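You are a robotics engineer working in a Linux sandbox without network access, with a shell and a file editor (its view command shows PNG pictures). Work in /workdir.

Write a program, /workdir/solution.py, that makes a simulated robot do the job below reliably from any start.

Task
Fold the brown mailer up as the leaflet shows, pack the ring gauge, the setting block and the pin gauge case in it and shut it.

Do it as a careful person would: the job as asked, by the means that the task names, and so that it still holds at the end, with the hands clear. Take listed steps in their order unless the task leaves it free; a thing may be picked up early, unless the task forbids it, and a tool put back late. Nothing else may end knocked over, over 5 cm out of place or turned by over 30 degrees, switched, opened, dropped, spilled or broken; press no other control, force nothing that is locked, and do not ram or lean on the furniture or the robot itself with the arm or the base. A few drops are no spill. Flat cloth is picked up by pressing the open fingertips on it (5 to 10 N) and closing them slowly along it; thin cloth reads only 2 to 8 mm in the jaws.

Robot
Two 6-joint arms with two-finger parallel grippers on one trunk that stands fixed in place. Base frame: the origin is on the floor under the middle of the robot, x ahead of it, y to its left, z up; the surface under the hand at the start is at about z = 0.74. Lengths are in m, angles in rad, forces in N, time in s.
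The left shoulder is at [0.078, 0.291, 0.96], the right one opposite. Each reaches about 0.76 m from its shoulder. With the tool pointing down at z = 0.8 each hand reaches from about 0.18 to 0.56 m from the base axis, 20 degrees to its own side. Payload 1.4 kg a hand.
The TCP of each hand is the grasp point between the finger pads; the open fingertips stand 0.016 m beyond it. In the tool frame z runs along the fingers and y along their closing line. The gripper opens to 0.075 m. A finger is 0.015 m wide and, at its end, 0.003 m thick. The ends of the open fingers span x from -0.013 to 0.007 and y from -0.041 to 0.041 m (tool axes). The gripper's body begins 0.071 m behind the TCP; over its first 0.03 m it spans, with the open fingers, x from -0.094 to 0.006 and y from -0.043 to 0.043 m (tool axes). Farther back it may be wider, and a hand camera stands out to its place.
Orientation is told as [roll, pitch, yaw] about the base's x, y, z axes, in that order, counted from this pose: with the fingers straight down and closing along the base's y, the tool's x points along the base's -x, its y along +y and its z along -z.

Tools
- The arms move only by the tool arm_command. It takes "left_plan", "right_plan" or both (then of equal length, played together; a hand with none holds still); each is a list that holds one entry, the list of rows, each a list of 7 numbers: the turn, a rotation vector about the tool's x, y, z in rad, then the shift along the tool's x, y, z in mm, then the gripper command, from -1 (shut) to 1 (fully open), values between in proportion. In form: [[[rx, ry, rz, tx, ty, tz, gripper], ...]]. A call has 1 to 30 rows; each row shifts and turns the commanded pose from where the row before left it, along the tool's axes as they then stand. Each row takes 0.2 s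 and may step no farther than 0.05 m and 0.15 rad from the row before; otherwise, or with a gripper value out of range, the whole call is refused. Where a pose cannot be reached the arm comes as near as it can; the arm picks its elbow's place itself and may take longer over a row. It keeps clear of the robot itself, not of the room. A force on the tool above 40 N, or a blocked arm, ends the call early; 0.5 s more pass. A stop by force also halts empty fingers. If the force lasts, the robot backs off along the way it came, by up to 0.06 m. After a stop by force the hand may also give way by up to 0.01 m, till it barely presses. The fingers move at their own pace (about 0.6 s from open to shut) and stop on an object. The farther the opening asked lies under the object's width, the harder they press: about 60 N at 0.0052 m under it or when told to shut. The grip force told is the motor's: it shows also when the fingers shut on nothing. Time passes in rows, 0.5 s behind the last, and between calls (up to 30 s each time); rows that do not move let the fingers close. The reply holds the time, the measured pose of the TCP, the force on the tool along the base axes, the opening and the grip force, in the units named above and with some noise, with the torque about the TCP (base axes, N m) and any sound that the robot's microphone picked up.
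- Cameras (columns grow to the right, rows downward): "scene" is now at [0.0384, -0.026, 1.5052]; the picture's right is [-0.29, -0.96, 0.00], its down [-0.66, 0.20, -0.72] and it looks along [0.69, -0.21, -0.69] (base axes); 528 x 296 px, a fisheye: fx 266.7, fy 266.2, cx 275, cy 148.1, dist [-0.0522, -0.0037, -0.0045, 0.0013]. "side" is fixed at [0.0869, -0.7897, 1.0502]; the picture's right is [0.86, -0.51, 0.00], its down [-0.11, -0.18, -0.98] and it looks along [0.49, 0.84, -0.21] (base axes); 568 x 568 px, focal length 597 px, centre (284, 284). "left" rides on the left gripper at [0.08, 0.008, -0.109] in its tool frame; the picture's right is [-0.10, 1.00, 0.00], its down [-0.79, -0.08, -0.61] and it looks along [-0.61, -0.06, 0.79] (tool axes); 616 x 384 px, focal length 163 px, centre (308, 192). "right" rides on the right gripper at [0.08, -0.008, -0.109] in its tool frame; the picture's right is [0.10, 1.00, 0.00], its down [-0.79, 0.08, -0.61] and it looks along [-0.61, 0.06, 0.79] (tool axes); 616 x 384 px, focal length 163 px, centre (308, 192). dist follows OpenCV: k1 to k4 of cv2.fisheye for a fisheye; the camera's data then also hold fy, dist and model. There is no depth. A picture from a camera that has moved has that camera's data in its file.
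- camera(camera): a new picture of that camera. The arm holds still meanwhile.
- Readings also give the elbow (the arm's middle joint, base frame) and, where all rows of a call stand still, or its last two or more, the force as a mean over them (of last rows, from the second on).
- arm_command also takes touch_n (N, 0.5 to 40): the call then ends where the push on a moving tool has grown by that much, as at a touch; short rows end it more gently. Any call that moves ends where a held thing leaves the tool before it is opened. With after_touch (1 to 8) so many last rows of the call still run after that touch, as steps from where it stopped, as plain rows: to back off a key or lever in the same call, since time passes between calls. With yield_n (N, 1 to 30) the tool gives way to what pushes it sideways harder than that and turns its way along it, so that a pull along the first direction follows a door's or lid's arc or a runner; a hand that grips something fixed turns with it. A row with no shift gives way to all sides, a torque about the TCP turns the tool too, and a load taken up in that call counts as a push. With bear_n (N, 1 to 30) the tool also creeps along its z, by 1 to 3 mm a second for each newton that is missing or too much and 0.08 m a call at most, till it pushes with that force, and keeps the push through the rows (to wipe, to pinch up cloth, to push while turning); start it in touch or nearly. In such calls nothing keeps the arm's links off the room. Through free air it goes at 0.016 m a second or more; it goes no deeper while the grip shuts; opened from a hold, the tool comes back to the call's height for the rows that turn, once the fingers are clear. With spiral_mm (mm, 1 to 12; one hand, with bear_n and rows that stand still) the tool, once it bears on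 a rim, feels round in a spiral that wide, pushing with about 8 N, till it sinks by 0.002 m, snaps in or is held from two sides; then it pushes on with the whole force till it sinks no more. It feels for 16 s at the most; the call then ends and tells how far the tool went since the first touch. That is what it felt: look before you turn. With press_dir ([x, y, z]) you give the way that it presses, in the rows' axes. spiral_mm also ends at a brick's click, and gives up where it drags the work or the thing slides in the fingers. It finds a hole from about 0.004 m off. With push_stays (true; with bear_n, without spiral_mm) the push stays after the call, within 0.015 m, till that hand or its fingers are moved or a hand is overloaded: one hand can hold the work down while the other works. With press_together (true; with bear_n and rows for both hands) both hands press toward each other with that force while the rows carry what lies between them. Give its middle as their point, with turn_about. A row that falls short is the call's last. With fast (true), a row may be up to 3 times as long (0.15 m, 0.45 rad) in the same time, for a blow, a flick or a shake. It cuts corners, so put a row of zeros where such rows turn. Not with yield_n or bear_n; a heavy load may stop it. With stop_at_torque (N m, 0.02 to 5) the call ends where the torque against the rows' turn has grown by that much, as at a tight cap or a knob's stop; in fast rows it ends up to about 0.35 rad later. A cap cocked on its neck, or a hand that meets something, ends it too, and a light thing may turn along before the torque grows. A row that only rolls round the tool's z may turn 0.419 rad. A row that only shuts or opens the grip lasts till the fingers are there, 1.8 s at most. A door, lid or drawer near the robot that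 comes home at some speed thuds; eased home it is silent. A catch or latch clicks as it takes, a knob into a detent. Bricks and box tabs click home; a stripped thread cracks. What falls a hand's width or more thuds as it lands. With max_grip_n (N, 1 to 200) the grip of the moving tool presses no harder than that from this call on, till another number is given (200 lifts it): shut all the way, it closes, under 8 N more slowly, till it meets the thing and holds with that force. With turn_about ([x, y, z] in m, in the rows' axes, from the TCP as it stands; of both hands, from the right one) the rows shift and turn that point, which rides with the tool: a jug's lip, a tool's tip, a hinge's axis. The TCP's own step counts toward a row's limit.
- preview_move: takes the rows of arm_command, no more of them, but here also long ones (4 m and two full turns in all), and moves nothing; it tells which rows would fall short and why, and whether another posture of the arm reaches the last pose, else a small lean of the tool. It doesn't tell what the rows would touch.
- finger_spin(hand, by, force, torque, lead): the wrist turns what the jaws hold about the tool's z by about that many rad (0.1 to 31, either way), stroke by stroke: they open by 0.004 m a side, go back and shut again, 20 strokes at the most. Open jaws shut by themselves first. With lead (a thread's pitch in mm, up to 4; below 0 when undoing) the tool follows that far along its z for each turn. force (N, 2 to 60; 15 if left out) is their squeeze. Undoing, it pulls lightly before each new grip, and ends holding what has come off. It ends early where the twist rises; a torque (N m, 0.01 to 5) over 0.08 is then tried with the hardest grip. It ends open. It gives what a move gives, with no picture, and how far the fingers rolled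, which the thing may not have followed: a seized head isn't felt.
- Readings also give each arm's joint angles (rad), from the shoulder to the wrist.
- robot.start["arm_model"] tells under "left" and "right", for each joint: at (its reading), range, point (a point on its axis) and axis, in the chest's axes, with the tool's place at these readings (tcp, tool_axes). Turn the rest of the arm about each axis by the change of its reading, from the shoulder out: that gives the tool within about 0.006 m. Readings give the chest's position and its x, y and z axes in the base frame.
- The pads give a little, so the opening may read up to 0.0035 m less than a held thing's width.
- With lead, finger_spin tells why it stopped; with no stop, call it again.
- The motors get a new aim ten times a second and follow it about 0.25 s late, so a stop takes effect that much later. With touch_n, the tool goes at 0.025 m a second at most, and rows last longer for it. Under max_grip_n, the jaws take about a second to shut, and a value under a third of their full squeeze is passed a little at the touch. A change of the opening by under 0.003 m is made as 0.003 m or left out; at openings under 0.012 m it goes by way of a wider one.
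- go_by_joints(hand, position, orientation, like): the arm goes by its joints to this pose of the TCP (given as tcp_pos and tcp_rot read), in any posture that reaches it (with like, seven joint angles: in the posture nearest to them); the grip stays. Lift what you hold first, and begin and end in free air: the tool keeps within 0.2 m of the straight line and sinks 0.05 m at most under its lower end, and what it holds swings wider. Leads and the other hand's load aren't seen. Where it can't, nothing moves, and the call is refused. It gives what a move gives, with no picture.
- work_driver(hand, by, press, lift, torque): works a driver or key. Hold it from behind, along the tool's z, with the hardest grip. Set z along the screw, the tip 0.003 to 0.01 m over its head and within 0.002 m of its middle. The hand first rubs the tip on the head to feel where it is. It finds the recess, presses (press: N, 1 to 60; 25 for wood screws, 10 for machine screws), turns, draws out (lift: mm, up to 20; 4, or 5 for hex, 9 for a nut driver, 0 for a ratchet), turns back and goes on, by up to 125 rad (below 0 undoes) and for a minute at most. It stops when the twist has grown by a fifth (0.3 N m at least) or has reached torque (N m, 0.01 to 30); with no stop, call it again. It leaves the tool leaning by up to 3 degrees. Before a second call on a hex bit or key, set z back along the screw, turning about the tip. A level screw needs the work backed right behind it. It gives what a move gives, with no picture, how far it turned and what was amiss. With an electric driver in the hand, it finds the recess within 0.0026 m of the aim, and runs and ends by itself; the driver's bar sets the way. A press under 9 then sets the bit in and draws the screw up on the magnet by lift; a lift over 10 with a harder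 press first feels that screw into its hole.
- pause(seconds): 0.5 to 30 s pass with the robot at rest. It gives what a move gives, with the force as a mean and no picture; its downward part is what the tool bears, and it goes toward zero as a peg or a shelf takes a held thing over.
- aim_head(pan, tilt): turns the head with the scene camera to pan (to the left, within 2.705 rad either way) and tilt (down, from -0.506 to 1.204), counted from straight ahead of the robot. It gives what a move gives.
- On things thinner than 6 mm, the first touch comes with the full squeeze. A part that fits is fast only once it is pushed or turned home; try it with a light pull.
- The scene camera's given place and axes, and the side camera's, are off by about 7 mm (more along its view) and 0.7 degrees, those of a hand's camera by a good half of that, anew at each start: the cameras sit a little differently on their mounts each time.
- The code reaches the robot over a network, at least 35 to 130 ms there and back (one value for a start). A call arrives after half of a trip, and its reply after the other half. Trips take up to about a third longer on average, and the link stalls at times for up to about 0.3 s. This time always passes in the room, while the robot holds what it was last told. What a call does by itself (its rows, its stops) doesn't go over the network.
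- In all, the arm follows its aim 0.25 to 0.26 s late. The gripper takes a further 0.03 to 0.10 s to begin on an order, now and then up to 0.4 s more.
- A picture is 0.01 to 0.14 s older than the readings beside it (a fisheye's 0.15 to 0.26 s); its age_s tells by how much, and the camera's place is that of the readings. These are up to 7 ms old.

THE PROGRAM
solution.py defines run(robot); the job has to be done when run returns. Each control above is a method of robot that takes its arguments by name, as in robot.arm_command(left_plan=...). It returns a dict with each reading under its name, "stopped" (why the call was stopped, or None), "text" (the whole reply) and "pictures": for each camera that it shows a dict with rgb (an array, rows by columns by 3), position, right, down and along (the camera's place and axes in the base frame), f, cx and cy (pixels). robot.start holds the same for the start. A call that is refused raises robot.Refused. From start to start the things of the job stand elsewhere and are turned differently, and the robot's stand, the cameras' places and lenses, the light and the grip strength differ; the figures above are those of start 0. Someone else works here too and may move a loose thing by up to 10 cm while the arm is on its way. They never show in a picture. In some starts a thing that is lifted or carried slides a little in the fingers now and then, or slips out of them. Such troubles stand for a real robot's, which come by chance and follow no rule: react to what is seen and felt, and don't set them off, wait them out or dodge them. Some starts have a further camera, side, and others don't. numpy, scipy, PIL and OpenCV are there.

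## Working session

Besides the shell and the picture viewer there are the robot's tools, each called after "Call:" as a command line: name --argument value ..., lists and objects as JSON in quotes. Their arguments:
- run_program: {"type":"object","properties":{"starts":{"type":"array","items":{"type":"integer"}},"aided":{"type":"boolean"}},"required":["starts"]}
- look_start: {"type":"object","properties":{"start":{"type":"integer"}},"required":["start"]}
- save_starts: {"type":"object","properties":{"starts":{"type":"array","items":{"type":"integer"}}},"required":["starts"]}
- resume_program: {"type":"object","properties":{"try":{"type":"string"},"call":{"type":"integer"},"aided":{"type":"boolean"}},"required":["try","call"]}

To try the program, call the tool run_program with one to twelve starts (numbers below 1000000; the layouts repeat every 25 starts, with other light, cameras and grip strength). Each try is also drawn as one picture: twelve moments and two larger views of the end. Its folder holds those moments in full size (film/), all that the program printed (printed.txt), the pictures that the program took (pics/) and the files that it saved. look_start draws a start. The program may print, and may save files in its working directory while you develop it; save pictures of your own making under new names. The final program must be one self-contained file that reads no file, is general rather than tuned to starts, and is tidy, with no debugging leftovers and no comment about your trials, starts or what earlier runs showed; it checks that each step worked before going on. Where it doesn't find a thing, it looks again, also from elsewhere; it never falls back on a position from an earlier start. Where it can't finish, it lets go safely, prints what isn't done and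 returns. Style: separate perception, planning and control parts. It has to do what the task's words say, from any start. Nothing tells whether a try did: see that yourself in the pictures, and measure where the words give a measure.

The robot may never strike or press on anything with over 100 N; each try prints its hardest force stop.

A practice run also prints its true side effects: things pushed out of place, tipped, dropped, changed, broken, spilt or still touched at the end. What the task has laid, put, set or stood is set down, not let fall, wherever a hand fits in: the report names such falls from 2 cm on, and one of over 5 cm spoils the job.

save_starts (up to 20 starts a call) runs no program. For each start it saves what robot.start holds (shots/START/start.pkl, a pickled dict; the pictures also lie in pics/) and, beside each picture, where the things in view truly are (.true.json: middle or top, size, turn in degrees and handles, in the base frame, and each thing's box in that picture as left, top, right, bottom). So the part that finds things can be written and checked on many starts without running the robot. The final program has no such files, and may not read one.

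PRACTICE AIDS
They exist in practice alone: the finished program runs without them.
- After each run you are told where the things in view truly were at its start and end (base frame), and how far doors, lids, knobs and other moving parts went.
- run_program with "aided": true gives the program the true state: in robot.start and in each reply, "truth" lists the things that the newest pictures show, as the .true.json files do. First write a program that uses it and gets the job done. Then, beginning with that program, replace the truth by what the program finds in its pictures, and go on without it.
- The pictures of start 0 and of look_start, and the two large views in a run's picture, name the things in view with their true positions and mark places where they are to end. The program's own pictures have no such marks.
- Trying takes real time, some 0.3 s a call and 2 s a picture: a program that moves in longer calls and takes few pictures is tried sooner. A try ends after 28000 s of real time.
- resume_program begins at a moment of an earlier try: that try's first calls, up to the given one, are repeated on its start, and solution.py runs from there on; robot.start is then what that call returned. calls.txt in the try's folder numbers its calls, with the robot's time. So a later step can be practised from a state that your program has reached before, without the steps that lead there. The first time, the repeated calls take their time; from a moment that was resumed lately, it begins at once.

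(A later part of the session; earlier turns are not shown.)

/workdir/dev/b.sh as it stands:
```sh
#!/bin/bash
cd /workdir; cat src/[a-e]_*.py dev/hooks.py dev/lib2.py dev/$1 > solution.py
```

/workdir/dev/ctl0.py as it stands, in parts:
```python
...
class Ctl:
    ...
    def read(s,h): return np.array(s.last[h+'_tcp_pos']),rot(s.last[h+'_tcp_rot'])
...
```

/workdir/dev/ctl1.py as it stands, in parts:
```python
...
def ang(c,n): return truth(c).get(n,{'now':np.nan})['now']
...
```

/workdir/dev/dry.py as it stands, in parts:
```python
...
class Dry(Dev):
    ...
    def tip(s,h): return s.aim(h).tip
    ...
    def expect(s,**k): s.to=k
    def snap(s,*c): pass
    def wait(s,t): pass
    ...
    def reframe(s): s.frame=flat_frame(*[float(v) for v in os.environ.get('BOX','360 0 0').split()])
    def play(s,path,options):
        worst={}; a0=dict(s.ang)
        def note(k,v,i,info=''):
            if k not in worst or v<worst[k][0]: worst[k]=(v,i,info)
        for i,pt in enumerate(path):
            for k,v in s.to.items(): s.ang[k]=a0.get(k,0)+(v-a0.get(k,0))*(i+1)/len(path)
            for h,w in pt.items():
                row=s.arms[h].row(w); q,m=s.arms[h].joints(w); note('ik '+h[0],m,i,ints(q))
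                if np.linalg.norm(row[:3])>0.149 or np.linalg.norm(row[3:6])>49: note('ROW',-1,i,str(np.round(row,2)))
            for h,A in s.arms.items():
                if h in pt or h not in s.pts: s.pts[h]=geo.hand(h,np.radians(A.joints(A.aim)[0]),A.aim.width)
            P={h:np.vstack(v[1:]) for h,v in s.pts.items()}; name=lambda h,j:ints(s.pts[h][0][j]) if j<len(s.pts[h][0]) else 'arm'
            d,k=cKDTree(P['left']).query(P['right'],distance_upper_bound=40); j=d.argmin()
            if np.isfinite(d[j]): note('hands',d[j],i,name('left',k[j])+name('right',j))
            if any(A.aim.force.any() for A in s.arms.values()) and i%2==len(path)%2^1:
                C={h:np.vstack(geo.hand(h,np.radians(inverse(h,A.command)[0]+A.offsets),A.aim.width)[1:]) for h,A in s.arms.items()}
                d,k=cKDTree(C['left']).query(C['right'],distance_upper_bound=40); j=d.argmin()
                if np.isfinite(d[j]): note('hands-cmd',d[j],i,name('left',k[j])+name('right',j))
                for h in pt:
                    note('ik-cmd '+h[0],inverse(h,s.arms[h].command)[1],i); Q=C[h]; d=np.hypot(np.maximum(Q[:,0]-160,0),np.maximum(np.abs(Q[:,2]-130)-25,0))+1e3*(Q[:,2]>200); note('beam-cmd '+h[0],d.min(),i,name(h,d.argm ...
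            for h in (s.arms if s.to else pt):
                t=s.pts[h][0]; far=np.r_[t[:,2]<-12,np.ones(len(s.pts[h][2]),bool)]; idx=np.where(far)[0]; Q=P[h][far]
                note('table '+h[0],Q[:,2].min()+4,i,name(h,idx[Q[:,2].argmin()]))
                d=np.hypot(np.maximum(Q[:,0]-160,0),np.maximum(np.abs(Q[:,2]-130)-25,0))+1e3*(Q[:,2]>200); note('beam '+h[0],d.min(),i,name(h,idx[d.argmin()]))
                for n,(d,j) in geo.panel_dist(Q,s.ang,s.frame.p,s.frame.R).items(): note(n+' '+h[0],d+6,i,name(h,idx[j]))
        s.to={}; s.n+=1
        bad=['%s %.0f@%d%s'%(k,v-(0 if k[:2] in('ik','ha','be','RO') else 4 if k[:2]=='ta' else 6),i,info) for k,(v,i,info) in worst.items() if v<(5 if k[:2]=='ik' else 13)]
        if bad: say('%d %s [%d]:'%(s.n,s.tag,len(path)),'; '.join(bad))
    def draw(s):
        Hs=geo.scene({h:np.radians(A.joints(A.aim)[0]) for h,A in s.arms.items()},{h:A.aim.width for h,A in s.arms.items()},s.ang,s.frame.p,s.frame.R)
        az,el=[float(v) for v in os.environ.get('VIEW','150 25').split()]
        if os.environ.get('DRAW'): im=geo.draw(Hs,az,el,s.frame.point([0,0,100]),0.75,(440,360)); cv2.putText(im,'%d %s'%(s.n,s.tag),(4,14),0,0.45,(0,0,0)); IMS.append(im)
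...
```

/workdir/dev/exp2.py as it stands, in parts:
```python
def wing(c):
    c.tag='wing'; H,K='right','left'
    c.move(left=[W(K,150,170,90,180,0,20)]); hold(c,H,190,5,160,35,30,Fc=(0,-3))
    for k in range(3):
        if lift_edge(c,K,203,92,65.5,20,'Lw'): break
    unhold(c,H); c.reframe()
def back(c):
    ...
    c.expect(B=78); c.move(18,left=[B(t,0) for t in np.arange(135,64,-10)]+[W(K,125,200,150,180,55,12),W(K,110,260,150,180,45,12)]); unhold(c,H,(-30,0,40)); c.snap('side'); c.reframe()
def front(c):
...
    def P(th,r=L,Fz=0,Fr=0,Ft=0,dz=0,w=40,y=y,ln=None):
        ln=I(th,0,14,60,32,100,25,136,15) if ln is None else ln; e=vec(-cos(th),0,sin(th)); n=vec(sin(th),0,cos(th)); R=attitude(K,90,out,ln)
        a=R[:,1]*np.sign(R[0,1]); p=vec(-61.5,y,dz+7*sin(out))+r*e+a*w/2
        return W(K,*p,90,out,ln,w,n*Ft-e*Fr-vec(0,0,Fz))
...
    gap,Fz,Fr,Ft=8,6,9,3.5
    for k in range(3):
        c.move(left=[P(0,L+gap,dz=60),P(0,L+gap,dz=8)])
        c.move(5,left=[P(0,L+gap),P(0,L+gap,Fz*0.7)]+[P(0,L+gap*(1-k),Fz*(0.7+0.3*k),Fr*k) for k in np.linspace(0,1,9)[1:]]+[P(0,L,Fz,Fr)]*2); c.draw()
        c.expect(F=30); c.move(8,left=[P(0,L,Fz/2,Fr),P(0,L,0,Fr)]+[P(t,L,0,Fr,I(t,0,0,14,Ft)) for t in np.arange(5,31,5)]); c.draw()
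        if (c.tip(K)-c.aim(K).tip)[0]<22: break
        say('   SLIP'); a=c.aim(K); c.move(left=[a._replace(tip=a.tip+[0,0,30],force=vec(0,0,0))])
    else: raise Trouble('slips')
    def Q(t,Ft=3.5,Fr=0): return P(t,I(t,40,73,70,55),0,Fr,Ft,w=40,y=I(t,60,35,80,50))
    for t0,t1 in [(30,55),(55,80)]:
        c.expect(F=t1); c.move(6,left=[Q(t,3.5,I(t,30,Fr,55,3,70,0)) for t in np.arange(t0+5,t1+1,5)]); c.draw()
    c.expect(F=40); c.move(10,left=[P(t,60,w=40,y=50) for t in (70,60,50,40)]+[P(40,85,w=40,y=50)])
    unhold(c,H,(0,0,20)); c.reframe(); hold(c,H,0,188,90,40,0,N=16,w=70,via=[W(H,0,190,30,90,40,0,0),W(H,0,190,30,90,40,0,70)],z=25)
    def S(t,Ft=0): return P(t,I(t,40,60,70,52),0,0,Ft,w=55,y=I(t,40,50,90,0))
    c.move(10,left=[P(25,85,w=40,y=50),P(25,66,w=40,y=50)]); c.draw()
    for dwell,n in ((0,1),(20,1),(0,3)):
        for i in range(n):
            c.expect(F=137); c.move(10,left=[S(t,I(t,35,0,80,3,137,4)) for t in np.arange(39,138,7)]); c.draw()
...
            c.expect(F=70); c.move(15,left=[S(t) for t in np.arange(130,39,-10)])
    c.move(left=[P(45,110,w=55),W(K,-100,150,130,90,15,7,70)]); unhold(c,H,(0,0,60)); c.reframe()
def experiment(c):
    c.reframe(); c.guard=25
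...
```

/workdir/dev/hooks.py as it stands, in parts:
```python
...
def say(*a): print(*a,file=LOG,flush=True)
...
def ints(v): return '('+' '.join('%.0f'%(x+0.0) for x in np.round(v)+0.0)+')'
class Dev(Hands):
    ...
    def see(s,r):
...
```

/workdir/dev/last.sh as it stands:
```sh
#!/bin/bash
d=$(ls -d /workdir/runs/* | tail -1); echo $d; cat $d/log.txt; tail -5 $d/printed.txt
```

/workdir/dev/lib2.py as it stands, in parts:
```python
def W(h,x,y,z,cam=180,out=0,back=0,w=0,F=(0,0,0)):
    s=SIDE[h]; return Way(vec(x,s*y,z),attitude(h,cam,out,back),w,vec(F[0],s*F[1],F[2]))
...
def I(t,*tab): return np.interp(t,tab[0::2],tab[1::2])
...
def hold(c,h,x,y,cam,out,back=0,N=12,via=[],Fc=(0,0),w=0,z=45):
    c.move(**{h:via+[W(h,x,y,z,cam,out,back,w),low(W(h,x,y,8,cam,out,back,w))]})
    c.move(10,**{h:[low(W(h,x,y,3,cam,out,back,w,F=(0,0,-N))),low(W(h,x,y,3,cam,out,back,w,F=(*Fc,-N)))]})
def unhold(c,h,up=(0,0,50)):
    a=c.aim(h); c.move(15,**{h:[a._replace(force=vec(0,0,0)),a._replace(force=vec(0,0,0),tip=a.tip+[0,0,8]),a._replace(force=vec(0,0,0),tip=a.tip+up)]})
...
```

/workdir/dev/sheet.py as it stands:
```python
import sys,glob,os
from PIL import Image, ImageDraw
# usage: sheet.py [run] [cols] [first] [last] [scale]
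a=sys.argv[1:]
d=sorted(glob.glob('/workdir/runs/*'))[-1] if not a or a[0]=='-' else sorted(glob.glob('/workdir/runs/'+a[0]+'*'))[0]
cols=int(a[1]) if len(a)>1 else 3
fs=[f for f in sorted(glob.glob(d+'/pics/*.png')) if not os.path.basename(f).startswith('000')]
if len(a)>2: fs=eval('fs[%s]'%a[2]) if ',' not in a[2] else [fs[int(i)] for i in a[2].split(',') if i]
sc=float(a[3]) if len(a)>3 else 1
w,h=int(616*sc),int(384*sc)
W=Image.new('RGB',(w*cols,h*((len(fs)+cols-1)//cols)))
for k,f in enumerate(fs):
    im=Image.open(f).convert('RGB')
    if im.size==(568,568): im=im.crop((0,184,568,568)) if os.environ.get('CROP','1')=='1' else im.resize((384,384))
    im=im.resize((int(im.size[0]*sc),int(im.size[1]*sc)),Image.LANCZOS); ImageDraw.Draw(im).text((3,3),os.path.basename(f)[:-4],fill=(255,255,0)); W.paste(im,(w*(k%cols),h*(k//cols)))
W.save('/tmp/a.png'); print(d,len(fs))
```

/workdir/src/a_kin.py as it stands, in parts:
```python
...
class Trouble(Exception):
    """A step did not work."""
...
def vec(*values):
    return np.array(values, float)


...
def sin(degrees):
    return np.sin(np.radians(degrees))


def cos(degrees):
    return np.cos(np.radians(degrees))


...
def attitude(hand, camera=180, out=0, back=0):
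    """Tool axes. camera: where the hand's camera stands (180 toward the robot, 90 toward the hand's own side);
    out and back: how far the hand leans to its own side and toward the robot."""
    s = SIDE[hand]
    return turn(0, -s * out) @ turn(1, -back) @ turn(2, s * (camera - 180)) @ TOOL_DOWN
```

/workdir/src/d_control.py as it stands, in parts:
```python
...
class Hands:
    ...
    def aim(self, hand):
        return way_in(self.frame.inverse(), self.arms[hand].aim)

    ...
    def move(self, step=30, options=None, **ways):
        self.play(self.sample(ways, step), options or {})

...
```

```bash
cd /workdir/dev; cat >> lib2.py <<'E'
def follow(c,h,ways,step=8,most=22,gain=0.8):
    bias=np.zeros(3)
    for way in ways:
        c.move(step,**{h:[way._replace(tip=way.tip+bias)]})
        miss=way.tip-c.tip(h); bias=bias+gain*miss; bias*=min(1,most/max(np.linalg.norm(bias),1e-6))
    say('    follow miss',ints(miss),'bias',ints(bias))
E
python3 - <<'E'
s=open('exp2.py').read()
i=s.index('def front')
s=s[:i]+'''def front(c):
    c.tag='front'; H,K='right','left'; L=73; y=35; out=5
    def P(th,r=L,Fz=0,Fr=0,Ft=0,dz=0,w=40,y=y,deep=0):
        ln=I(th,0,14,45,24,90,15,136,10); e=vec(-cos(th),0,sin(th)); n=vec(sin(th),0,cos(th)); R=attitude(K,90,out,ln)
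        a=R[:,1]*np.sign(R[0,1]); p=vec(-61.5,y,dz+7*sin(out))+r*e+a*w/2+R[:,2]*deep
        return W(K,*p,90,out,ln,w,n*Ft-e*Fr-vec(0,0,Fz))
    if c.n<8: c.move(left=[W(K,-100,150,100,90,15,7,30)]); hold(c,H,5,0,125,40,-10,N=16,Fc=(-3,0))
    gap,Fz,Fr,Ft=8,6,9,3.5
    for k in range(3):
        c.move(left=[P(0,L+gap,dz=60),P(0,L+gap,dz=8)])
        c.move(5,left=[P(0,L+gap),P(0,L+gap,Fz*0.7)]+[P(0,L+gap*(1-k),Fz*(0.7+0.3*k),Fr*k) for k in np.linspace(0,1,9)[1:]]+[P(0,L,Fz,Fr)]*2); c.draw()
        c.expect(F=30); c.move(8,left=[P(0,L,Fz/2,Fr),P(0,L,0,Fr)]+[P(t,L,0,Fr,I(t,0,0,14,Ft)) for t in np.arange(5,31,5)]); c.draw()
        if (c.tip(K)-c.aim(K).tip)[0]<22: break
        say('   SLIP'); a=c.aim(K); c.move(left=[a._replace(tip=a.tip+[0,0,30],force=vec(0,0,0))])
    else: raise Trouble('slips')
    c.expect(F=85); c.move(6,left=[P(t,L,0,I(t,30,Fr,55,5,80,0),I(t,30,3.5,70,4.5),deep=I(t,35,0,70,12),y=I(t,60,35,80,45)) for t in np.arange(35,86,5)]); c.draw()
    c.expect(F=40); c.move(10,left=[P(t,y=45,deep=12) for t in (70,60,50,40)]+[P(38,80,y=45,deep=12)])
    unhold(c,H,(0,0,20)); c.reframe(); hold(c,H,0,188,90,40,0,N=16,w=70,via=[W(H,0,190,30,90,40,0,0),W(H,0,190,30,90,40,0,70)],z=25)
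    def S(t,Ft=0): return P(t,I(t,75,73,105,60),0,0,Ft,w=I(t,80,40,130,50),y=I(t,40,45,75,0),deep=I(t,75,13,105,0))
    for dwell,n in ((0,1),(20,1),(0,2)):
        for i in range(n):
            c.quiet=dwell or i; c.expect(F=75); c.move(8,left=[S(t,I(t,35,0,80,4)) for t in np.arange(40,76,7)]); c.expect(F=137); follow(c,K,[S(t,4.2) for t in (90,105,118,128,136,136)]); c.draw(); c.quiet=False; c.see(c.reply)
            if dwell: c.wait(dwell)
            c.expect(F=70); c.move(15,left=[S(t,I(t,70,0,136,4)) for t in np.arange(130,39,-10)])
    c.move(left=[P(45,110,w=55),W(K,-100,150,130,90,15,7,70)]); unhold(c,H,(0,0,60)); c.reframe()
def experiment(c):
    c.reframe(); c.guard=25
    front(c); c.quiet=True; wing(c); c.quiet=False; back(c)
'''
open('exp2.py','w').write(s)
E
./b.sh exp2.py; BOX="368 0 0" python3 dry.py | grep front
```

```text
5 front [14]: beam-cmd l 10@3arm
19 front [13]: F l 6@12(1 20 -12)
20 front [11]: F l 5@0(1 20 -12)
27 front [13]: F l 6@12(1 20 -12)
28 front [11]: F l 5@0(1 20 -12)
35 front [13]: F l 6@12(1 20 -12)
36 front [11]: F l 5@0(1 20 -12)
43 front [13]: F l 6@12(1 20 -12)
```

Call:
resume_program --try "032_start2" --call 8 --aided true

```text
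start 2: the program ran to its end; ended at 187 s after 67 calls; force stops 0; side effects: none; picture: runs/035_start2/film.png
truly, at the start (base frame, m): brown mailer middle [0.389, 0.031, 0.741], turned -88.0 degrees; ring gauge middle [0.727, 0.368, 0.748], turned -105.0 degrees; brown mailer inside top [0.393, 0.031, 0.743], turned -88.0 degrees; setting block middle [0.535, 0.274, 0.748], turned 149.0 degrees; pin gauge case middle [0.511, -0.377, 0.748], turned -105.0 degrees; brown mailer right front ear middle [0.297, -0.1, 0.741], turned to -0.0 degrees (shut 90.0, open 0.0); brown mailer front wall middle [0.292, 0.027, 0.741], turned to 0.0 degrees (shut 90.0, open 0.0); brown mailer right outer wall middle [0.394, -0.109, 0.741], turned to -0.0 degrees (shut 90.0, open 0.0); brown mailer right wall top middle [0.396, -0.149, 0.741], turned to 0.0 degrees (shut 90.0, open 0.0); brown mailer right inner wall middle [0.397, -0.188, 0.741], turned to 0.0 degrees (shut 90.0, open 0.0); brown mailer right back ear middle [0.491, -0.093, 0.741], turned to 0.0 degrees (shut 90.0, open 0.0); brown mailer left front ear middle [0.288, 0.155, 0.741], turned to -0.0 degrees (shut 90.0, open 0.0); brown mailer back wall middle [0.488, 0.034, 0.741], turned to -0.0 degrees (shut 90.0, open 0.0); brown mailer left inner wall middle [0.382, 0.25, 0.741], turned to 0.0 degrees (shut 90.0, open 0.0); brown mailer left outer wall middle [0.385, 0.171, 0.741], turned to 0.0 degrees (shut 90.0, open 0.0); brown mailer left wall top middle [0.383, 0.211, 0.741], turned to 0.0 degrees (shut 90.0, open 0.0)
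truly, at the end (base frame, m): brown mailer middle [0.369, 0.001, 0.741], turned -92.0 degrees; ring gauge middle [0.727, 0.368, 0.748], turned -105.0 degrees; brown mailer inside top [0.373, 0.0, 0.743], turned -92.0 degrees; setting block middle [0.535, 0.274, 0.748], turned 149.0 degrees; brown mailer right wall top middle [0.362, -0.179, 0.742], turned to -0.6 degrees (shut 90.0, open 0.0); brown mailer right inner wall middle [0.36, -0.218, 0.742], turned to 0.6 degrees (shut 90.0, open 0.0); brown mailer right front ear middle [0.289, -0.124, 0.774], turned to -1.1 degrees (shut 90.0, open 0.0); brown mailer right outer wall middle [0.363, -0.139, 0.742], turned to 0.0 degrees (shut 90.0, open 0.0); brown mailer right back ear middle [0.443, -0.13, 0.772], turned to -1.3 degrees (shut 90.0, open 0.0); brown mailer left lid wing middle [0.488, 0.113, 0.864], turned to 23.9 degrees (shut 90.0, open 0.0); brown mailer right lid wing middle [0.49, -0.124, 0.858], turned to -6.4 degrees (shut 90.0, open 0.0); brown mailer left back ear middle [0.453, 0.125, 0.772], turned to -1.3 degrees (shut 90.0, open 0.0); brown mailer left inner wall middle [0.379, 0.22, 0.742], turned to 0.2 degrees (shut 90.0, open 0.0); brown mailer front wall middle [0.294, 0.004, 0.775], turned to 68.0 degrees (shut 90.0, open 0.0); brown mailer left wall top middle [0.377, 0.18, 0.742], turned to 0.3 degrees (shut 90.0, open 0.0); brown mailer back wall middle [0.448, -0.003, 0.774], turned to 61.9 degrees (shut 90.0, open 0.0)
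truly, parts that move: brown mailer right front ear turns from 90 (shut) to 0 (open) degrees: -0 at the start, -1.3 to -0 on the way, -1.1 at the end; brown mailer front wall turns from 90 (shut) to 0 (open) degrees: 0 at the start, 0 to 135.3 on the way, 68 at the end; brown mailer right outer wall turns from 90 (shut) to 0 (open) degrees: -0 at the start, -0.2 to 1.4 on the way, 0 at the end; brown mailer right wall top turns from 90 (shut) to 0 (open) degrees: 0 at the start, -0.7 to 0.1 on the way, -0.6 at the end; brown mailer right inner wall turns from 90 (shut) to 0 (open) degrees: 0 at the start, 0 to 0.8 on the way, 0.6 at the end; brown mailer right back ear turns from 90 (shut) to 0 (open) degrees: 0 at the start, -1.4 to 1.3 on the way, -1.3 at the end; brown mailer left front ear turns from 90 (shut) to 0 (open) degrees: -0 at the start, -1.3 to -0 on the way, -1.2 at the end; brown mailer back wall turns from 90 (shut) to 0 (open) degrees: -0 at the start, -0.1 to 136.1 on the way, 61.9 at the end
```

```bash
cd /workdir/dev; ./last.sh
```

```text
/workdir/runs/035_start2
        box (368 4 0) z0 t0 
restored /workdir/runs/032_start2/states.pkl 8
#9 21s front | l (-123 35 13) err(-2 3 -3) F(0 0 2) w40.1
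#10 25s front | l (-115 35 5) err(3 5 -5) F(-9 2 4) w40.6
#11 27s front | l (-106 36 44) err(3 6 -3) F(-5 0 -4) w40.8
        box (368 4 0) z0 t0 F=29
#12 31s front | l (-45 44 67) err(2 -3 -1) F(-5 1 -1) w40.6
        box (368 4 0) z0 t0 F=88
#13 34s front | l (-101 45 46) err(-2 3 -2) F(1 -2 -2) w40.1
        box (368 4 0) z0 t0 F=42
#14 36s front | r (5 0 28) err(-6 0 -1) F(2 2 -2) w0.0
        box (368 5 0) z0 t0 F=42
#15 39s front | r (0 -188 12) err(-4 0 -2) F(0 0 2) w70.0
#16 41s front | r (0 -188 7) err(-9 -3 -4) F(-3 -2 21) w69.9
        box (368 5 0) z1 t0 F=42
#17 44s front | l (-57 -1 65) err(0 14 -1) F(-5 7 0) w40.5
        box (368 5 0) z4 t2 F=74 Rbe=1 Ro=1 Ri=1 Rw=1
#18 45s front | l (-40 0 66) err(-2 15 -2) F(-7 4 0) w40.5
        box (370 5 0) z3 t1 F=89 Rbe=1 Ro=1 Ri=1
#19 47s front | l (-23 -11 66) err(-6 23 -6) F(-7 6 0) w43.9
        box (370 5 0) z1 t0 F=101 Rbe=1 Rt=-1 Ri=1 Rw=1
#20 48s front | l (-5 -20 63) err(-8 24 -8) F(-7 6 1) w46.9
        box (370 5 0) z1 t0 F=117 Rbe=1 Rt=-1 Ri=1 Rw=1
#21 49s front | l (6 -20 59) err(-8 18 -8) F(-5 4 2) w50.3
        box (370 5 0) z1 t0 F=127 Rbe=1 Rt=-1 Ri=1
#22 50s front | l (14 -18 54) err(-10 17 -8) F(-5 3 2) w50.3
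        box (370 5 0) z1 t0 F=135 Rbe=1 Rt=-1 Ri=1
#23 51s front | l (16 -17 55) err(-12 15 -9) F(-7 4 1) w50.3
        box (370 5 -1) z1 t0 F=135 Lfe=-1 Rfe=-1 Rbe=1 Rt=-1 Ri=1
    follow miss (2 2 1) bias (12 -16 9)
#24 54s front | l (-94 45 43) err(-1 -1 0) F(2 -2 0) w39.4
        box (371 5 -1) z1 t0 F=69 Lfe=-1 Rfe=-1 Rbe=1 Rt=-1 Ri=1 Rw=1
    follow miss (5 0 2) bias (0 0 2)
        box (371 5 -1) z1 t0 F=135 Lfe=-1 Rfe=-1 Rbe=1 Rt=-1 Ri=1
#33 87s front | l (-94 45 43) err(1 -2 1) F(1 -1 0) w39.3
        box (372 5 -1) z1 t0 F=69 Lfe=-1 Rfe=-1 Rbe=1 Rt=-1 Ri=1 Rw=1
#34 90s front | l (-57 -1 65) err(13 1 6) F(-3 4 0) w39.3
        box (372 5 -1) z1 t0 F=87 Lfe=-1 Rfe=-1 Rbe=1 Rt=-1 Ri=1 Rw=1
#35 91s front | l (-40 0 66) err(13 0 3) F(-4 3 -1) w42.3
        box (372 5 -1) z1 t0 F=102 Lfe=-1 Rfe=-1 Rbe=1 Rt=-1 Ri=1 Rw=1
#36 92s front | l (-35 0 62) err(15 -1 5) F(-5 4 1) w45.4
        box (372 5 -1) z1 t0 F=107 Lfe=-1 Rfe=-1 Rbe=1 Rt=-1 Ri=1 Rw=1
#37 93s front | l (-24 1 54) err(11 -2 3) F(-4 3 1) w48.5
        box (372 5 -1) z1 t0 F=116 Lfe=-1 Rfe=-1 Rbe=1 Rt=-1 Ri=1 Rw=1
#38 94s front | l (-12 2 49) err(7 -3 0) F(-4 3 2) w48.6
        box (372 5 -1) z1 t0 F=126 Lfe=-1 Rfe=-1 Rbe=1 Rt=-1 Ri=1
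#39 95s front | l (-1 3 46) err(2 -3 -1) F(-6 4 3) w48.6
        box (372 5 -1) z1 t0 F=135 Lfe=-1 Rfe=-1 Rbe=1 Rt=-1 Ri=1
#40 96s front | l (3 3 48) err(-2 -3 -3) F(-6 2 1) w48.6
    follow miss (5 0 2) bias (1 3 3)
#41 99s front | l (-94 45 43) err(1 -3 2) F(1 -2 0) w38.8
        box (372 5 -1) z1 t0 F=69 Lfe=-1 Rfe=-1 Rbe=1 Ri=1 Rw=1
    follow miss (3 0 2) bias (-3 4 0)
        box (372 5 -1) z1 t0 F=135 Lfe=-1 Rfe=-1 Rbe=1 Rt=-1 Ri=1
#49 112s front | l (-94 45 43) err(0 -2 2) F(2 -2 0) w38.9
        box (372 5 -1) z1 t0 F=68 Lfe=-1 Rfe=-1 Rbe=1 Rt=-1 Ri=1 Rw=1
#50 114s front | l (-100 150 130) err(0 -2 3) F(1 -2 1) w69.5
#51 116s front | r (0 -188 67) err(1 3 2) F(0 0 -3) w70.0
        box (372 6 -1) z1 t0 F=68 Lfe=-1 Rfe=-1 Rbe=1 Rw=1
#61 143s back | l (200 185 30) err(1 -1 1) F(1 -1 0) w0.0
        box (373 6 -1) z1 t0 Rbe=1 Rw=1 Lw=17
#62 147s back | r (-2 10 12) err(-2 -1 -3) F(1 0 1) w0.0
        box (373 6 -1) z1 t0 F=68 Lfe=-1 Rfe=-1 Rbe=1 Lw=17
#63 149s back | r (-2 10 7) err(-5 -7 -4) F(-2 -1 21) w0.0
        box (373 6 -1) z0 t0 F=68 Lfe=-1 Rfe=-1 Rbe=1 Lw=17
#64 151s back | l (200 122 7) err(0 6 -5) F(6 3 -1) w0.0
        box (373 6 -1) z0 t0 F=68 Lfe=-1 Rfe=-1 Rbe=1 Lw=30
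#65 154s back | l (196 70 35) err(7 15 -7) F(3 4 -4) w0.0
        box (376 4 -4) z0 t0 F=68 B=9 Lfe=-1 Rfe=-1 Rbe=1 Lid=3 Lw=50
#66 157s back | l (152 70 104) err(7 15 -8) F(8 5 -3) w0.0
        box (376 3 -4) z0 t0 F=68 B=45 Lfe=-1 Rfe=-1 Rbe=1 Lid=7 Lw=39
#67 162s back | l (53 70 136) err(15 4 -7) F(10 2 -2) w0.0
        box (376 3 -4) z0 t0 F=68 B=94 Lfe=-1 Rfe=-1 Rbe=1 Lw=24 T=-3
#68 165s back | l (176 70 78) err(3 0 6) F(-4 0 1) w0.0
        box (376 3 -4) z0 t0 F=68 B=50 Lfe=-1 Rfe=-1 Rbe=1 Lid=2 Lw=26 T=-1
#69 167s back | r (-2 10 57) err(3 -1 -1) F(0 -1 -2) w0.0
        box (372 0 -3) z1 t0 F=68 B=47 Lfe=-1 Rfe=-1 Rbe=1 Lid=2 Lw=25 T=-1
#70 170s back | r (0 -188 12) err(-4 1 -2) F(-2 0 2) w69.7
        box (371 0 -3) z1 t0 B=47 Rfe=-1 Rbe=1 Lid=2 Rw=1 Lw=25 T=-1
#71 172s back | r (0 -188 7) err(-10 -2 -4) F(-3 -1 20) w69.5
#72 178s back | l (-54 30 98) err(-3 -2 1) F(1 1 3) w0.0
        box (369 0 -2) z1 t0 F=68 B=136 Lfe=-1 Rfe=-1 Rbe=-1 Rt=-1 Ri=1 Lid=12 Rw=-6 Lw=24 T=-1
#73 184s back | l (110 260 150) err(-1 -1 -1) F(0 0 0) w0.0
        box (369 0 -2) z0 t0 F=68 B=62 Rfe=-1 Rbe=-1 Rt=-1 Ri=1 Lbe=-1 Rw=-6 Lw=24
#74 187s back | r (-30 -188 47) err(-2 2 0) F(2 0 -2) w69.7
        box (369 1 -2) z0 t0 F=68 B=62 Rfe=-1 Rbe=-1 Lbe=-1 Rw=-6 Lw=24
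#75 pic side
```

```bash
cd /workdir/dev; cp exp2.py exp_walls.py; cat > exp3.py <<'E'
def ear(c,K,end,top=150,d=42,h=35):
    rest=68 if end<0 else 62; name=K[0].upper()+('fe' if end<0 else 'be'); wall='F' if end<0 else 'B'
    def P(ph,Ft=0,d=d,th=None,off=0):
        th=rest+I(ph,0,14,90,0,150,-10) if th is None else th
        e=vec(end*cos(th),0,sin(th)); n=vec(-end*sin(th),0,cos(th)); u=vec(0,1,0); t=-sin(ph)*u+cos(ph)*n
        p=vec(end*61.5,100,1.4)+h*e+d*(cos(ph)*u+sin(ph)*n)-(6+off)*t
        if end<0: return W(K,*p,I(ph,0,135,90,165),I(ph,0,48,150,40),I(ph,0,12,90,0,150,-12),0,t*Ft)
        return W(K,*p,180,I(ph,0,54,90,50,150,42),I(ph,0,0,90,15,150,28),0,t*Ft)
    a=P(0,th=rest,off=14,d=110); c.move(**{K:[a._replace(tip=a.tip+[0,0,40]),a]}); c.move(15,**{K:[P(0,th=rest,off=14)]}); c.draw()
    for t0,t1 in [(0,50),(50,100),(100,top)]:
        c.expect(**{name:t1,wall:rest+I(t1,0,14,90,0,150,-10)}); c.move(7,**{K:[P(t,2.2) for t in np.arange(t0+(10 if t0 else 0),t1+1,10)]}); c.draw()
    c.expect(**{name:72,wall:rest}); c.move(15,**{K:[P(t,0,th=rest) for t in np.arange(top-10,49,-15)]+[P(45,th=rest,d=90)]})
def experiment(c):
    c.reframe(); c.guard=25; c.tag='ear'
    if os.environ.get('DRY'): c.ang.update(F=68,B=62,Lw=24)
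    K,H='right','left'
    c.move(right=[W(K,-30,260,90,130,40)],left=[W(H,0,200,150,120,35)]); hold(c,H,-5,25,90,33,5,N=16,via=[W(H,-5,25,130,90,33,5)])
    ear(c,K,-1); c.snap('side'); ear(c,K,1); c.snap('side')
E
./b.sh exp3.py; BOX="369 0 0" DRAW=1 VIEW="-140 30" python3 dry.py
```

```text
4 ear [5]: beam-cmd r 8@2(95 20 -118); beam r 9@2(95 20 -118)
5 ear [5]: Rfe r 0@4(-16 -7 -12)
6 ear [9]: Rfe r 0@0(-20 -7 -12)
7 ear [8]: Rfe r 5@1(-13 7 -12)
11 ear [5]: Rbe r 3@4(6 8 -15)
12 ear [9]: Rbe r 3@0(6 8 -15)
```

View /tmp/a.png

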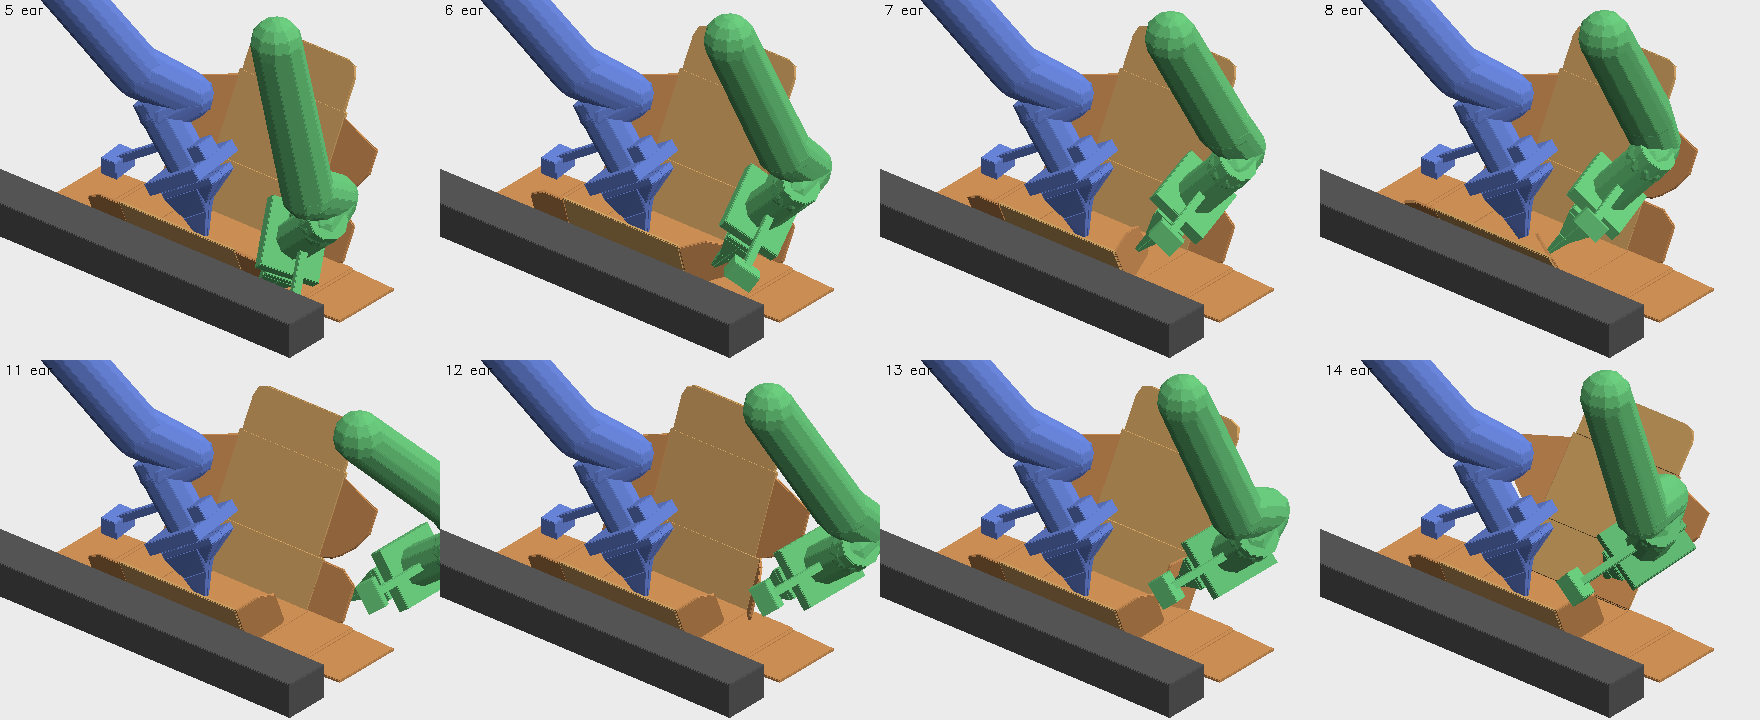

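Call:
resume_program --try "035_start2" --call 74 --aided true

```text
start 2: the program ran to its end; ended at 196 s after 7 calls; force stops 0; side effects: mailer is still touched; picture: runs/036_start2/film.png
truly, at the start (base frame, m): brown mailer middle [0.389, 0.031, 0.741], turned -88.0 degrees; ring gauge middle [0.727, 0.368, 0.748], turned -105.0 degrees; brown mailer inside top [0.393, 0.031, 0.743], turned -88.0 degrees; setting block middle [0.535, 0.274, 0.748], turned 149.0 degrees; pin gauge case middle [0.511, -0.377, 0.748], turned -105.0 degrees; brown mailer right front ear middle [0.297, -0.1, 0.741], turned to -0.0 degrees (shut 90.0, open 0.0); brown mailer front wall middle [0.292, 0.027, 0.741], turned to 0.0 degrees (shut 90.0, open 0.0); brown mailer right outer wall middle [0.394, -0.109, 0.741], turned to -0.0 degrees (shut 90.0, open 0.0); brown mailer right wall top middle [0.396, -0.149, 0.741], turned to 0.0 degrees (shut 90.0, open 0.0); brown mailer right inner wall middle [0.397, -0.188, 0.741], turned to 0.0 degrees (shut 90.0, open 0.0); brown mailer right back ear middle [0.491, -0.093, 0.741], turned to 0.0 degrees (shut 90.0, open 0.0); brown mailer left front ear middle [0.288, 0.155, 0.741], turned to -0.0 degrees (shut 90.0, open 0.0); brown mailer back wall middle [0.488, 0.034, 0.741], turned to -0.0 degrees (shut 90.0, open 0.0); brown mailer left inner wall middle [0.382, 0.25, 0.741], turned to 0.0 degrees (shut 90.0, open 0.0); brown mailer left outer wall middle [0.385, 0.171, 0.741], turned to 0.0 degrees (shut 90.0, open 0.0); brown mailer left wall top middle [0.383, 0.211, 0.741], turned to 0.0 degrees (shut 90.0, open 0.0)
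truly, at the end (base frame, m): brown mailer middle [0.369, 0.001, 0.741], turned -92.0 degrees; ring gauge middle [0.727, 0.368, 0.748], turned -105.0 degrees; brown mailer inside top [0.373, 0.0, 0.743], turned -92.0 degrees; pin gauge case middle [0.511, -0.377, 0.748], turned -105.0 degrees; brown mailer front wall middle [0.294, 0.004, 0.775], turned to 68.0 degrees (shut 90.0, open 0.0); brown mailer back wall middle [0.448, -0.003, 0.774], turned to 61.9 degrees (shut 90.0, open 0.0); brown mailer left outer wall middle [0.375, 0.14, 0.741], turned to 0.0 degrees (shut 90.0, open 0.0); brown mailer right front ear middle [0.289, -0.124, 0.774], turned to -1.1 degrees (shut 90.0, open 0.0); brown mailer left front ear middle [0.3, 0.131, 0.774], turned to -1.2 degrees (shut 90.0, open 0.0); brown mailer right inner wall middle [0.36, -0.218, 0.742], turned to 0.6 degrees (shut 90.0, open 0.0); brown mailer right wall top middle [0.362, -0.179, 0.742], turned to -0.6 degrees (shut 90.0, open 0.0); brown mailer left back ear middle [0.453, 0.125, 0.772], turned to -1.3 degrees (shut 90.0, open 0.0); brown mailer left wall top middle [0.377, 0.18, 0.742], turned to 0.3 degrees (shut 90.0, open 0.0); brown mailer right outer wall middle [0.363, -0.139, 0.742], turned to 0.1 degrees (shut 90.0, open 0.0); brown mailer lid middle [0.492, -0.005, 0.859], turned to 1.0 degrees (shut 90.0, open 0.0); brown mailer left inner wall middle [0.379, 0.22, 0.742], turned to 0.2 degrees (shut 90.0, open 0.0)
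truly, parts that move: brown mailer right front ear turns from 90 (shut) to 0 (open) degrees: -0 at the start, -1.3 to -0 on the way, -1.1 at the end; brown mailer front wall turns from 90 (shut) to 0 (open) degrees: 0 at the start, 0 to 135.3 on the way, 68 at the end; brown mailer right outer wall turns from 90 (shut) to 0 (open) degrees: -0 at the start, -0.2 to 1.4 on the way, 0.1 at the end; brown mailer right wall top turns from 90 (shut) to 0 (open) degrees: 0 at the start, -0.7 to 0.1 on the way, -0.6 at the end; brown mailer right inner wall turns from 90 (shut) to 0 (open) degrees: 0 at the start, 0 to 0.8 on the way, 0.6 at the end; brown mailer right back ear turns from 90 (shut) to 0 (open) degrees: 0 at the start, -1.4 to 1.3 on the way, -1.3 at the end; brown mailer left front ear turns from 90 (shut) to 0 (open) degrees: -0 at the start, -1.3 to -0 on the way, -1.2 at the end; brown mailer back wall turns from 90 (shut) to 0 (open) degrees: -0 at the start, -0.1 to 136.1 on the way, 61.9 at the end
```

```bash
cd /workdir/dev; ./last.sh
```

```text
/workdir/runs/036_start2
        box (369 1 -2) z0 t0 F=68 B=62 Lbe=-1 Lw=24 Rfe=-1 Rbe=-1 Rw=-6
restored /workdir/runs/035_start2/states.pkl 74
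#75 190s ear | r (-30 -260 90) err(0 2 0) F(-1 1 -1) w0.0 | l (0 200 150) err(-1 -1 1) F(3 1 0) w0.0
        box (369 1 -2) z0 t0 Lfe=-1 Rfe=-1 Rbe=-1 Lbe=-1 Rw=-6 Lw=24
#76 192s ear | l (-5 25 12) err(-5 0 -1) F(0 1 2) w0.0
        box (369 1 -2) z0 t0 F=68 B=62 Lfe=-1 Rfe=-1 Lbe=-1 Lid=1 Lw=24
#77 194s ear | l (-5 25 7) err(-9 4 -3) F(-2 1 22) w0.0
        box (369 1 -2) z0 t0 F=68 B=62 Lfe=-1 Rfe=-1 Lbe=-1 Lid=1
#78 196s ear | r (-93 -209 62) err(0 0 0) F(0 0 1) w0.0
   !! None ["right hand out of reach, approached as far as the arm can: row 4 (row 4: the arm would meet the robot's body; short by 0.019 m and 0.017 rad)"]
TROUBLE a move fell short: out of reach
#79 pic left
#80 pic right
#81 pic side
```

```bash
cd /workdir/dev; sed -i "s/if v<(5 if k\[:2\]=='ik' else 13)/if v<(5 if k[:2]=='ik' else 28 if k[:2]=='be' else 13)/" dry.py; python3 - <<'E'
s=open('exp3.py').read()
s=s.replace("I(ph,0,135,90,165),I(ph,0,48,150,40),I(ph,0,12,90,0,150,-12)","I(ph,0,120,90,160),I(ph,0,46,150,40),I(ph,0,3,90,0,150,-12)")
i=s.index('def experiment')
s=s[:i]+'''def flap(c,K):
    c.tag='flap'; k=K[0].upper(); L=150.7; w=45; gap,Fz,Fr,Ft=8,6,5,1.2
    def P(th,r=L,Fz=0,Fr=0,Ft=0,dz=0,deep=0):
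        ln=I(th,0,14,45,28,90,20); e=vec(0,cos(th),sin(th)); n=vec(0,-sin(th),cos(th)); bk=I(th,0,0,60,10)
        p=vec(0,103.3,dz)+r*e+vec(0,-cos(ln),sin(ln))*w/2-vec(0,sin(ln),cos(ln))*deep
        return W(K,*p,180,ln,bk,w,n*Ft-e*Fr-vec(0,0,Fz))
    c.move(**{K:[P(0,L+gap,dz=60),P(0,L+gap,dz=8)]})
    c.move(5,**{K:[P(0,L+gap),P(0,L+gap,Fz*0.7)]+[P(0,L+gap*(1-k),Fz*(0.7+0.3*k),Fr*k) for k in np.linspace(0,1,6)[1:]]+[P(0,L,Fz,Fr)]*2}); c.draw()
    c.expect(**{k+'o':30}); c.move(10,**{K:[P(0,L,Fz/2,Fr),P(0,L,0,Fr)]+[P(t,L,0,Fr,I(t,0,0,14,Ft)) for t in np.arange(3,31,3)]})
    for t0,t1 in [(30,60),(60,100)]:
        c.expect(**{k+'o':t1,k+'fe':max(72,t1),k+'be':max(72,t1)}); c.move(10,**{K:[P(t,L,0,I(t,30,Fr,55,2,70,0),I(t,30,Ft,70,2),deep=I(t,30,0,70,15)) for t in np.arange(t0+5,t1+1,5)]}); c.draw()
    c.snap('side')
    c.expect(**{k+'o':48,k+'fe':72,k+'be':72}); c.move(20,**{K:[P(t,deep=15) for t in (90,75,60,45,38)]+[P(38,L+10,dz=50)]}); c.snap('side')
def experiment(c):
    c.reframe(); c.guard=25; c.tag='ear'
    if os.environ.get('DRY'): c.ang.update(F=68,B=62,Lw=24)
    K,H='right','left'
    if c.n<77: c.move(right=[W(K,-30,260,90,130,40)],left=[W(H,0,200,150,120,35)]); hold(c,H,-5,25,90,33,5,N=16,via=[W(H,-5,25,130,90,33,5)])
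    ear(c,K,-1); c.snap('side'); ear(c,K,1); c.snap('side'); flap(c,K)
'''
open('exp3.py','w').write(s)
E
./b.sh exp3.py; BOX="369 0 0" python3 dry.py
```

```text
5 ear [5]: Rfe r -1@4(-13 -7 -12)
6 ear [14]: Rfe r -0@1(-9 -7 -12)
7 ear [10]: Rfe r 6@0(-16 7 -12)
11 ear [5]: Rbe r 3@4(6 8 -15)
12 ear [9]: Rbe r 3@0(6 8 -15)
```

Call:
resume_program --try "036_start2" --call 77 --aided true

```text
start 2: the program ran to its end; ended at 242 s after 22 calls; force stops 0; side effects: mailer is still touched; picture: runs/037_start2/film.png
truly, at the start (base frame, m): brown mailer middle [0.389, 0.031, 0.741], turned -88.0 degrees; ring gauge middle [0.727, 0.368, 0.748], turned -105.0 degrees; brown mailer inside top [0.393, 0.031, 0.743], turned -88.0 degrees; setting block middle [0.535, 0.274, 0.748], turned 149.0 degrees; pin gauge case middle [0.511, -0.377, 0.748], turned -105.0 degrees; brown mailer right front ear middle [0.297, -0.1, 0.741], turned to -0.0 degrees (shut 90.0, open 0.0); brown mailer front wall middle [0.292, 0.027, 0.741], turned to 0.0 degrees (shut 90.0, open 0.0); brown mailer right outer wall middle [0.394, -0.109, 0.741], turned to -0.0 degrees (shut 90.0, open 0.0); brown mailer right wall top middle [0.396, -0.149, 0.741], turned to 0.0 degrees (shut 90.0, open 0.0); brown mailer right inner wall middle [0.397, -0.188, 0.741], turned to 0.0 degrees (shut 90.0, open 0.0); brown mailer right back ear middle [0.491, -0.093, 0.741], turned to 0.0 degrees (shut 90.0, open 0.0); brown mailer left front ear middle [0.288, 0.155, 0.741], turned to -0.0 degrees (shut 90.0, open 0.0); brown mailer back wall middle [0.488, 0.034, 0.741], turned to -0.0 degrees (shut 90.0, open 0.0); brown mailer left inner wall middle [0.382,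 0.25, 0.741], turned to 0.0 degrees (shut 90.0, open 0.0); brown mailer left outer wall middle [0.385, 0.171, 0.741], turned to 0.0 degrees (shut 90.0, open 0.0); brown mailer left wall top middle [0.383, 0.211, 0.741], turned to 0.0 degrees (shut 90.0, open 0.0)
truly, at the end (base frame, m): brown mailer middle [0.37, 0.001, 0.741], turned -93.0 degrees; ring gauge middle [0.727, 0.368, 0.748], turned -105.0 degrees; brown mailer inside top [0.374, 0.001, 0.743], turned -93.0 degrees; setting block middle [0.535, 0.274, 0.748], turned 149.0 degrees; pin gauge case middle [0.511, -0.377, 0.748], turned -105.0 degrees; brown mailer front wall middle [0.292, 0.004, 0.774], turned to 64.4 degrees (shut 90.0, open 0.0); brown mailer left outer wall middle [0.376, 0.141, 0.741], turned to 0.0 degrees (shut 90.0, open 0.0); brown mailer back wall middle [0.456, -0.003, 0.768], turned to 46.9 degrees (shut 90.0, open 0.0); brown mailer left front ear middle [0.298, 0.132, 0.773], turned to -1.1 degrees (shut 90.0, open 0.0); brown mailer left back ear middle [0.461, 0.124, 0.767], turned to -1.2 degrees (shut 90.0, open 0.0); brown mailer left wall top middle [0.377, 0.18, 0.742], turned to 0.3 degrees (shut 90.0, open 0.0); brown mailer right front ear middle [0.313, -0.103, 0.785], turned to 77.2 degrees (shut 90.0, open 0.0); brown mailer right back ear middle [0.431, -0.112, 0.785], turned to 69.2 degrees (shut 90.0, open 0.0); brown mailer right inner wall middle [0.36, -0.218, 0.742], turned to 0.3 degrees (shut 90.0, open 0.0); brown mailer right wall top middle [0.362, -0.179, 0.742], turned to 0.2 degrees (shut 90.0, open 0.0); brown mailer right outer wall middle [0.363, -0.139, 0.742], turned to 0.1 degrees (shut 90.0, open 0.0)
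truly, parts that move: brown mailer right front ear turns from 90 (shut) to 0 (open) degrees: -0 at the start, -11.4 to 152.8 on the way, 77.2 at the end; brown mailer front wall turns from 90 (shut) to 0 (open) degrees: 0 at the start, 0 to 82.6 on the way, 64.4 at the end; brown mailer right outer wall turns from 90 (shut) to 0 (open) degrees: -0 at the start, -0 to 0.1 on the way, 0.1 at the end; brown mailer right wall top turns from 90 (shut) to 0 (open) degrees: 0 at the start, -0.6 to 0.2 on the way, 0.2 at the end; brown mailer right inner wall turns from 90 (shut) to 0 (open) degrees: 0 at the start, 0 to 0.6 on the way, 0.3 at the end; brown mailer right back ear turns from 90 (shut) to 0 (open) degrees: 0 at the start, -1.3 to 137.8 on the way, 69.2 at the end; brown mailer left front ear turns from 90 (shut) to 0 (open) degrees: -0 at the start, -1.2 to -0 on the way, -1.1 at the end; brown mailer back wall turns from 90 (shut) to 0 (open) degrees: -0 at the start, -0 to 71.7 on the way, 46.9 at the end
```

```bash
cd /workdir/dev; ./last.sh; CROP=0 python3 sheet.py - 4 : 1
```

```text
/workdir/runs/037_start2
        box (369 1 -2) z0 t0 F=68 B=62 Lid=1 Lfe=-1 Lbe=-1 Rfe=-1
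restored /workdir/runs/036_start2/states.pkl 77
#78 196s ear | r (-93 -210 26) err(-3 1 -1) F(0 -1 2) w0.0
        box (369 1 -2) z0 t0 F=68 B=62 Lfe=-1 Rfe=-1 Lbe=-1 Lid=1
#79 198s ear | r (-93 -142 26) err(-14 -12 -4) F(-3 -12 11) w0.0
        box (369 1 -2) z0 t0 F=66 B=62 Lfe=-1 Rfe=-11 Lbe=-1 Lid=1
#80 201s ear | r (-44 -132 43) err(9 2 2) F(-2 -2 0) w0.0
        box (369 1 -3) z0 t0 F=83 B=62 Lfe=-1 Rfe=56 Rbe=-1 Lbe=-1
#81 204s ear | r (-37 -99 50) err(0 2 1) F(-3 -1 2) w0.0
        box (369 1 -3) z0 t0 F=80 B=62 Lfe=-1 Rfe=100 Rbe=-1 Lbe=-1
#82 206s ear | r (-58 -67 45) err(-3 1 0) F(1 -1 0) w0.0
        box (369 1 -3) z0 t0 F=60 B=62 Lfe=-1 Rfe=153 Rbe=-1 Lbe=-1
#83 210s ear | r (-20 -168 56) err(1 0 0) F(-3 1 0) w0.0
        box (369 1 -3) z0 t0 F=64 B=62 Lfe=-1 Rfe=77 Rbe=-1 Lbe=-1
#84 pic side
#85 212s ear | r (96 -210 23) err(3 -1 0) F(-5 2 2) w0.0
        box (369 1 -3) z0 t0 F=64 B=62 Lfe=-1 Rbe=-1 Lbe=-1 Rw=-6
#86 214s ear | r (96 -142 23) err(-2 1 -2) F(5 -2 -3) w0.0
#87 216s ear | r (48 -132 44) err(-5 3 -1) F(4 -1 -2) w0.0
        box (369 1 -3) z0 t0 F=64 B=72 Lfe=-1 Rfe=77 Rbe=53 Lbe=-1 Rw=-6
#88 218s ear | r (42 -99 53) err(-1 4 1) F(1 0 0) w0.0
        box (369 1 -3) z0 t0 F=64 B=60 Lfe=-1 Rfe=77 Rbe=98 Lbe=-1 Rw=-6
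#89 221s ear | r (62 -67 45) err(2 0 1) F(-1 -1 2) w0.0
        box (369 1 -3) z0 t0 F=64 B=44 Lfe=-1 Rfe=77 Rbe=138 Lbe=-1 Rw=-6
#90 224s ear | r (25 -168 60) err(-1 1 -1) F(2 0 -2) w0.0
        box (370 1 -3) z0 t0 F=64 B=47 Lfe=-1 Rfe=77 Rbe=69 Lbe=-1
#91 pic side
#92 226s flap | r (0 -240 13) err(-2 0 -1) F(-1 1 3) w44.9
#93 229s flap | r (0 -232 5) err(-3 -6 -2) F(0 -7 10) w45.2
#94 232s flap | r (0 -213 84) err(-3 16 4) F(3 -1 -1) w44.9
#95 235s flap | r (0 -154 130) err(4 10 5) F(3 0 -1) w44.9
#96 239s flap | r (0 -51 142) err(2 10 2) F(1 -1 0) w44.9
#97 pic side
#98 242s flap | r (0 -210 159) err(1 0 2) F(-1 0 -2) w44.9
#99 pic side
/workdir/runs/037_start2 4
```

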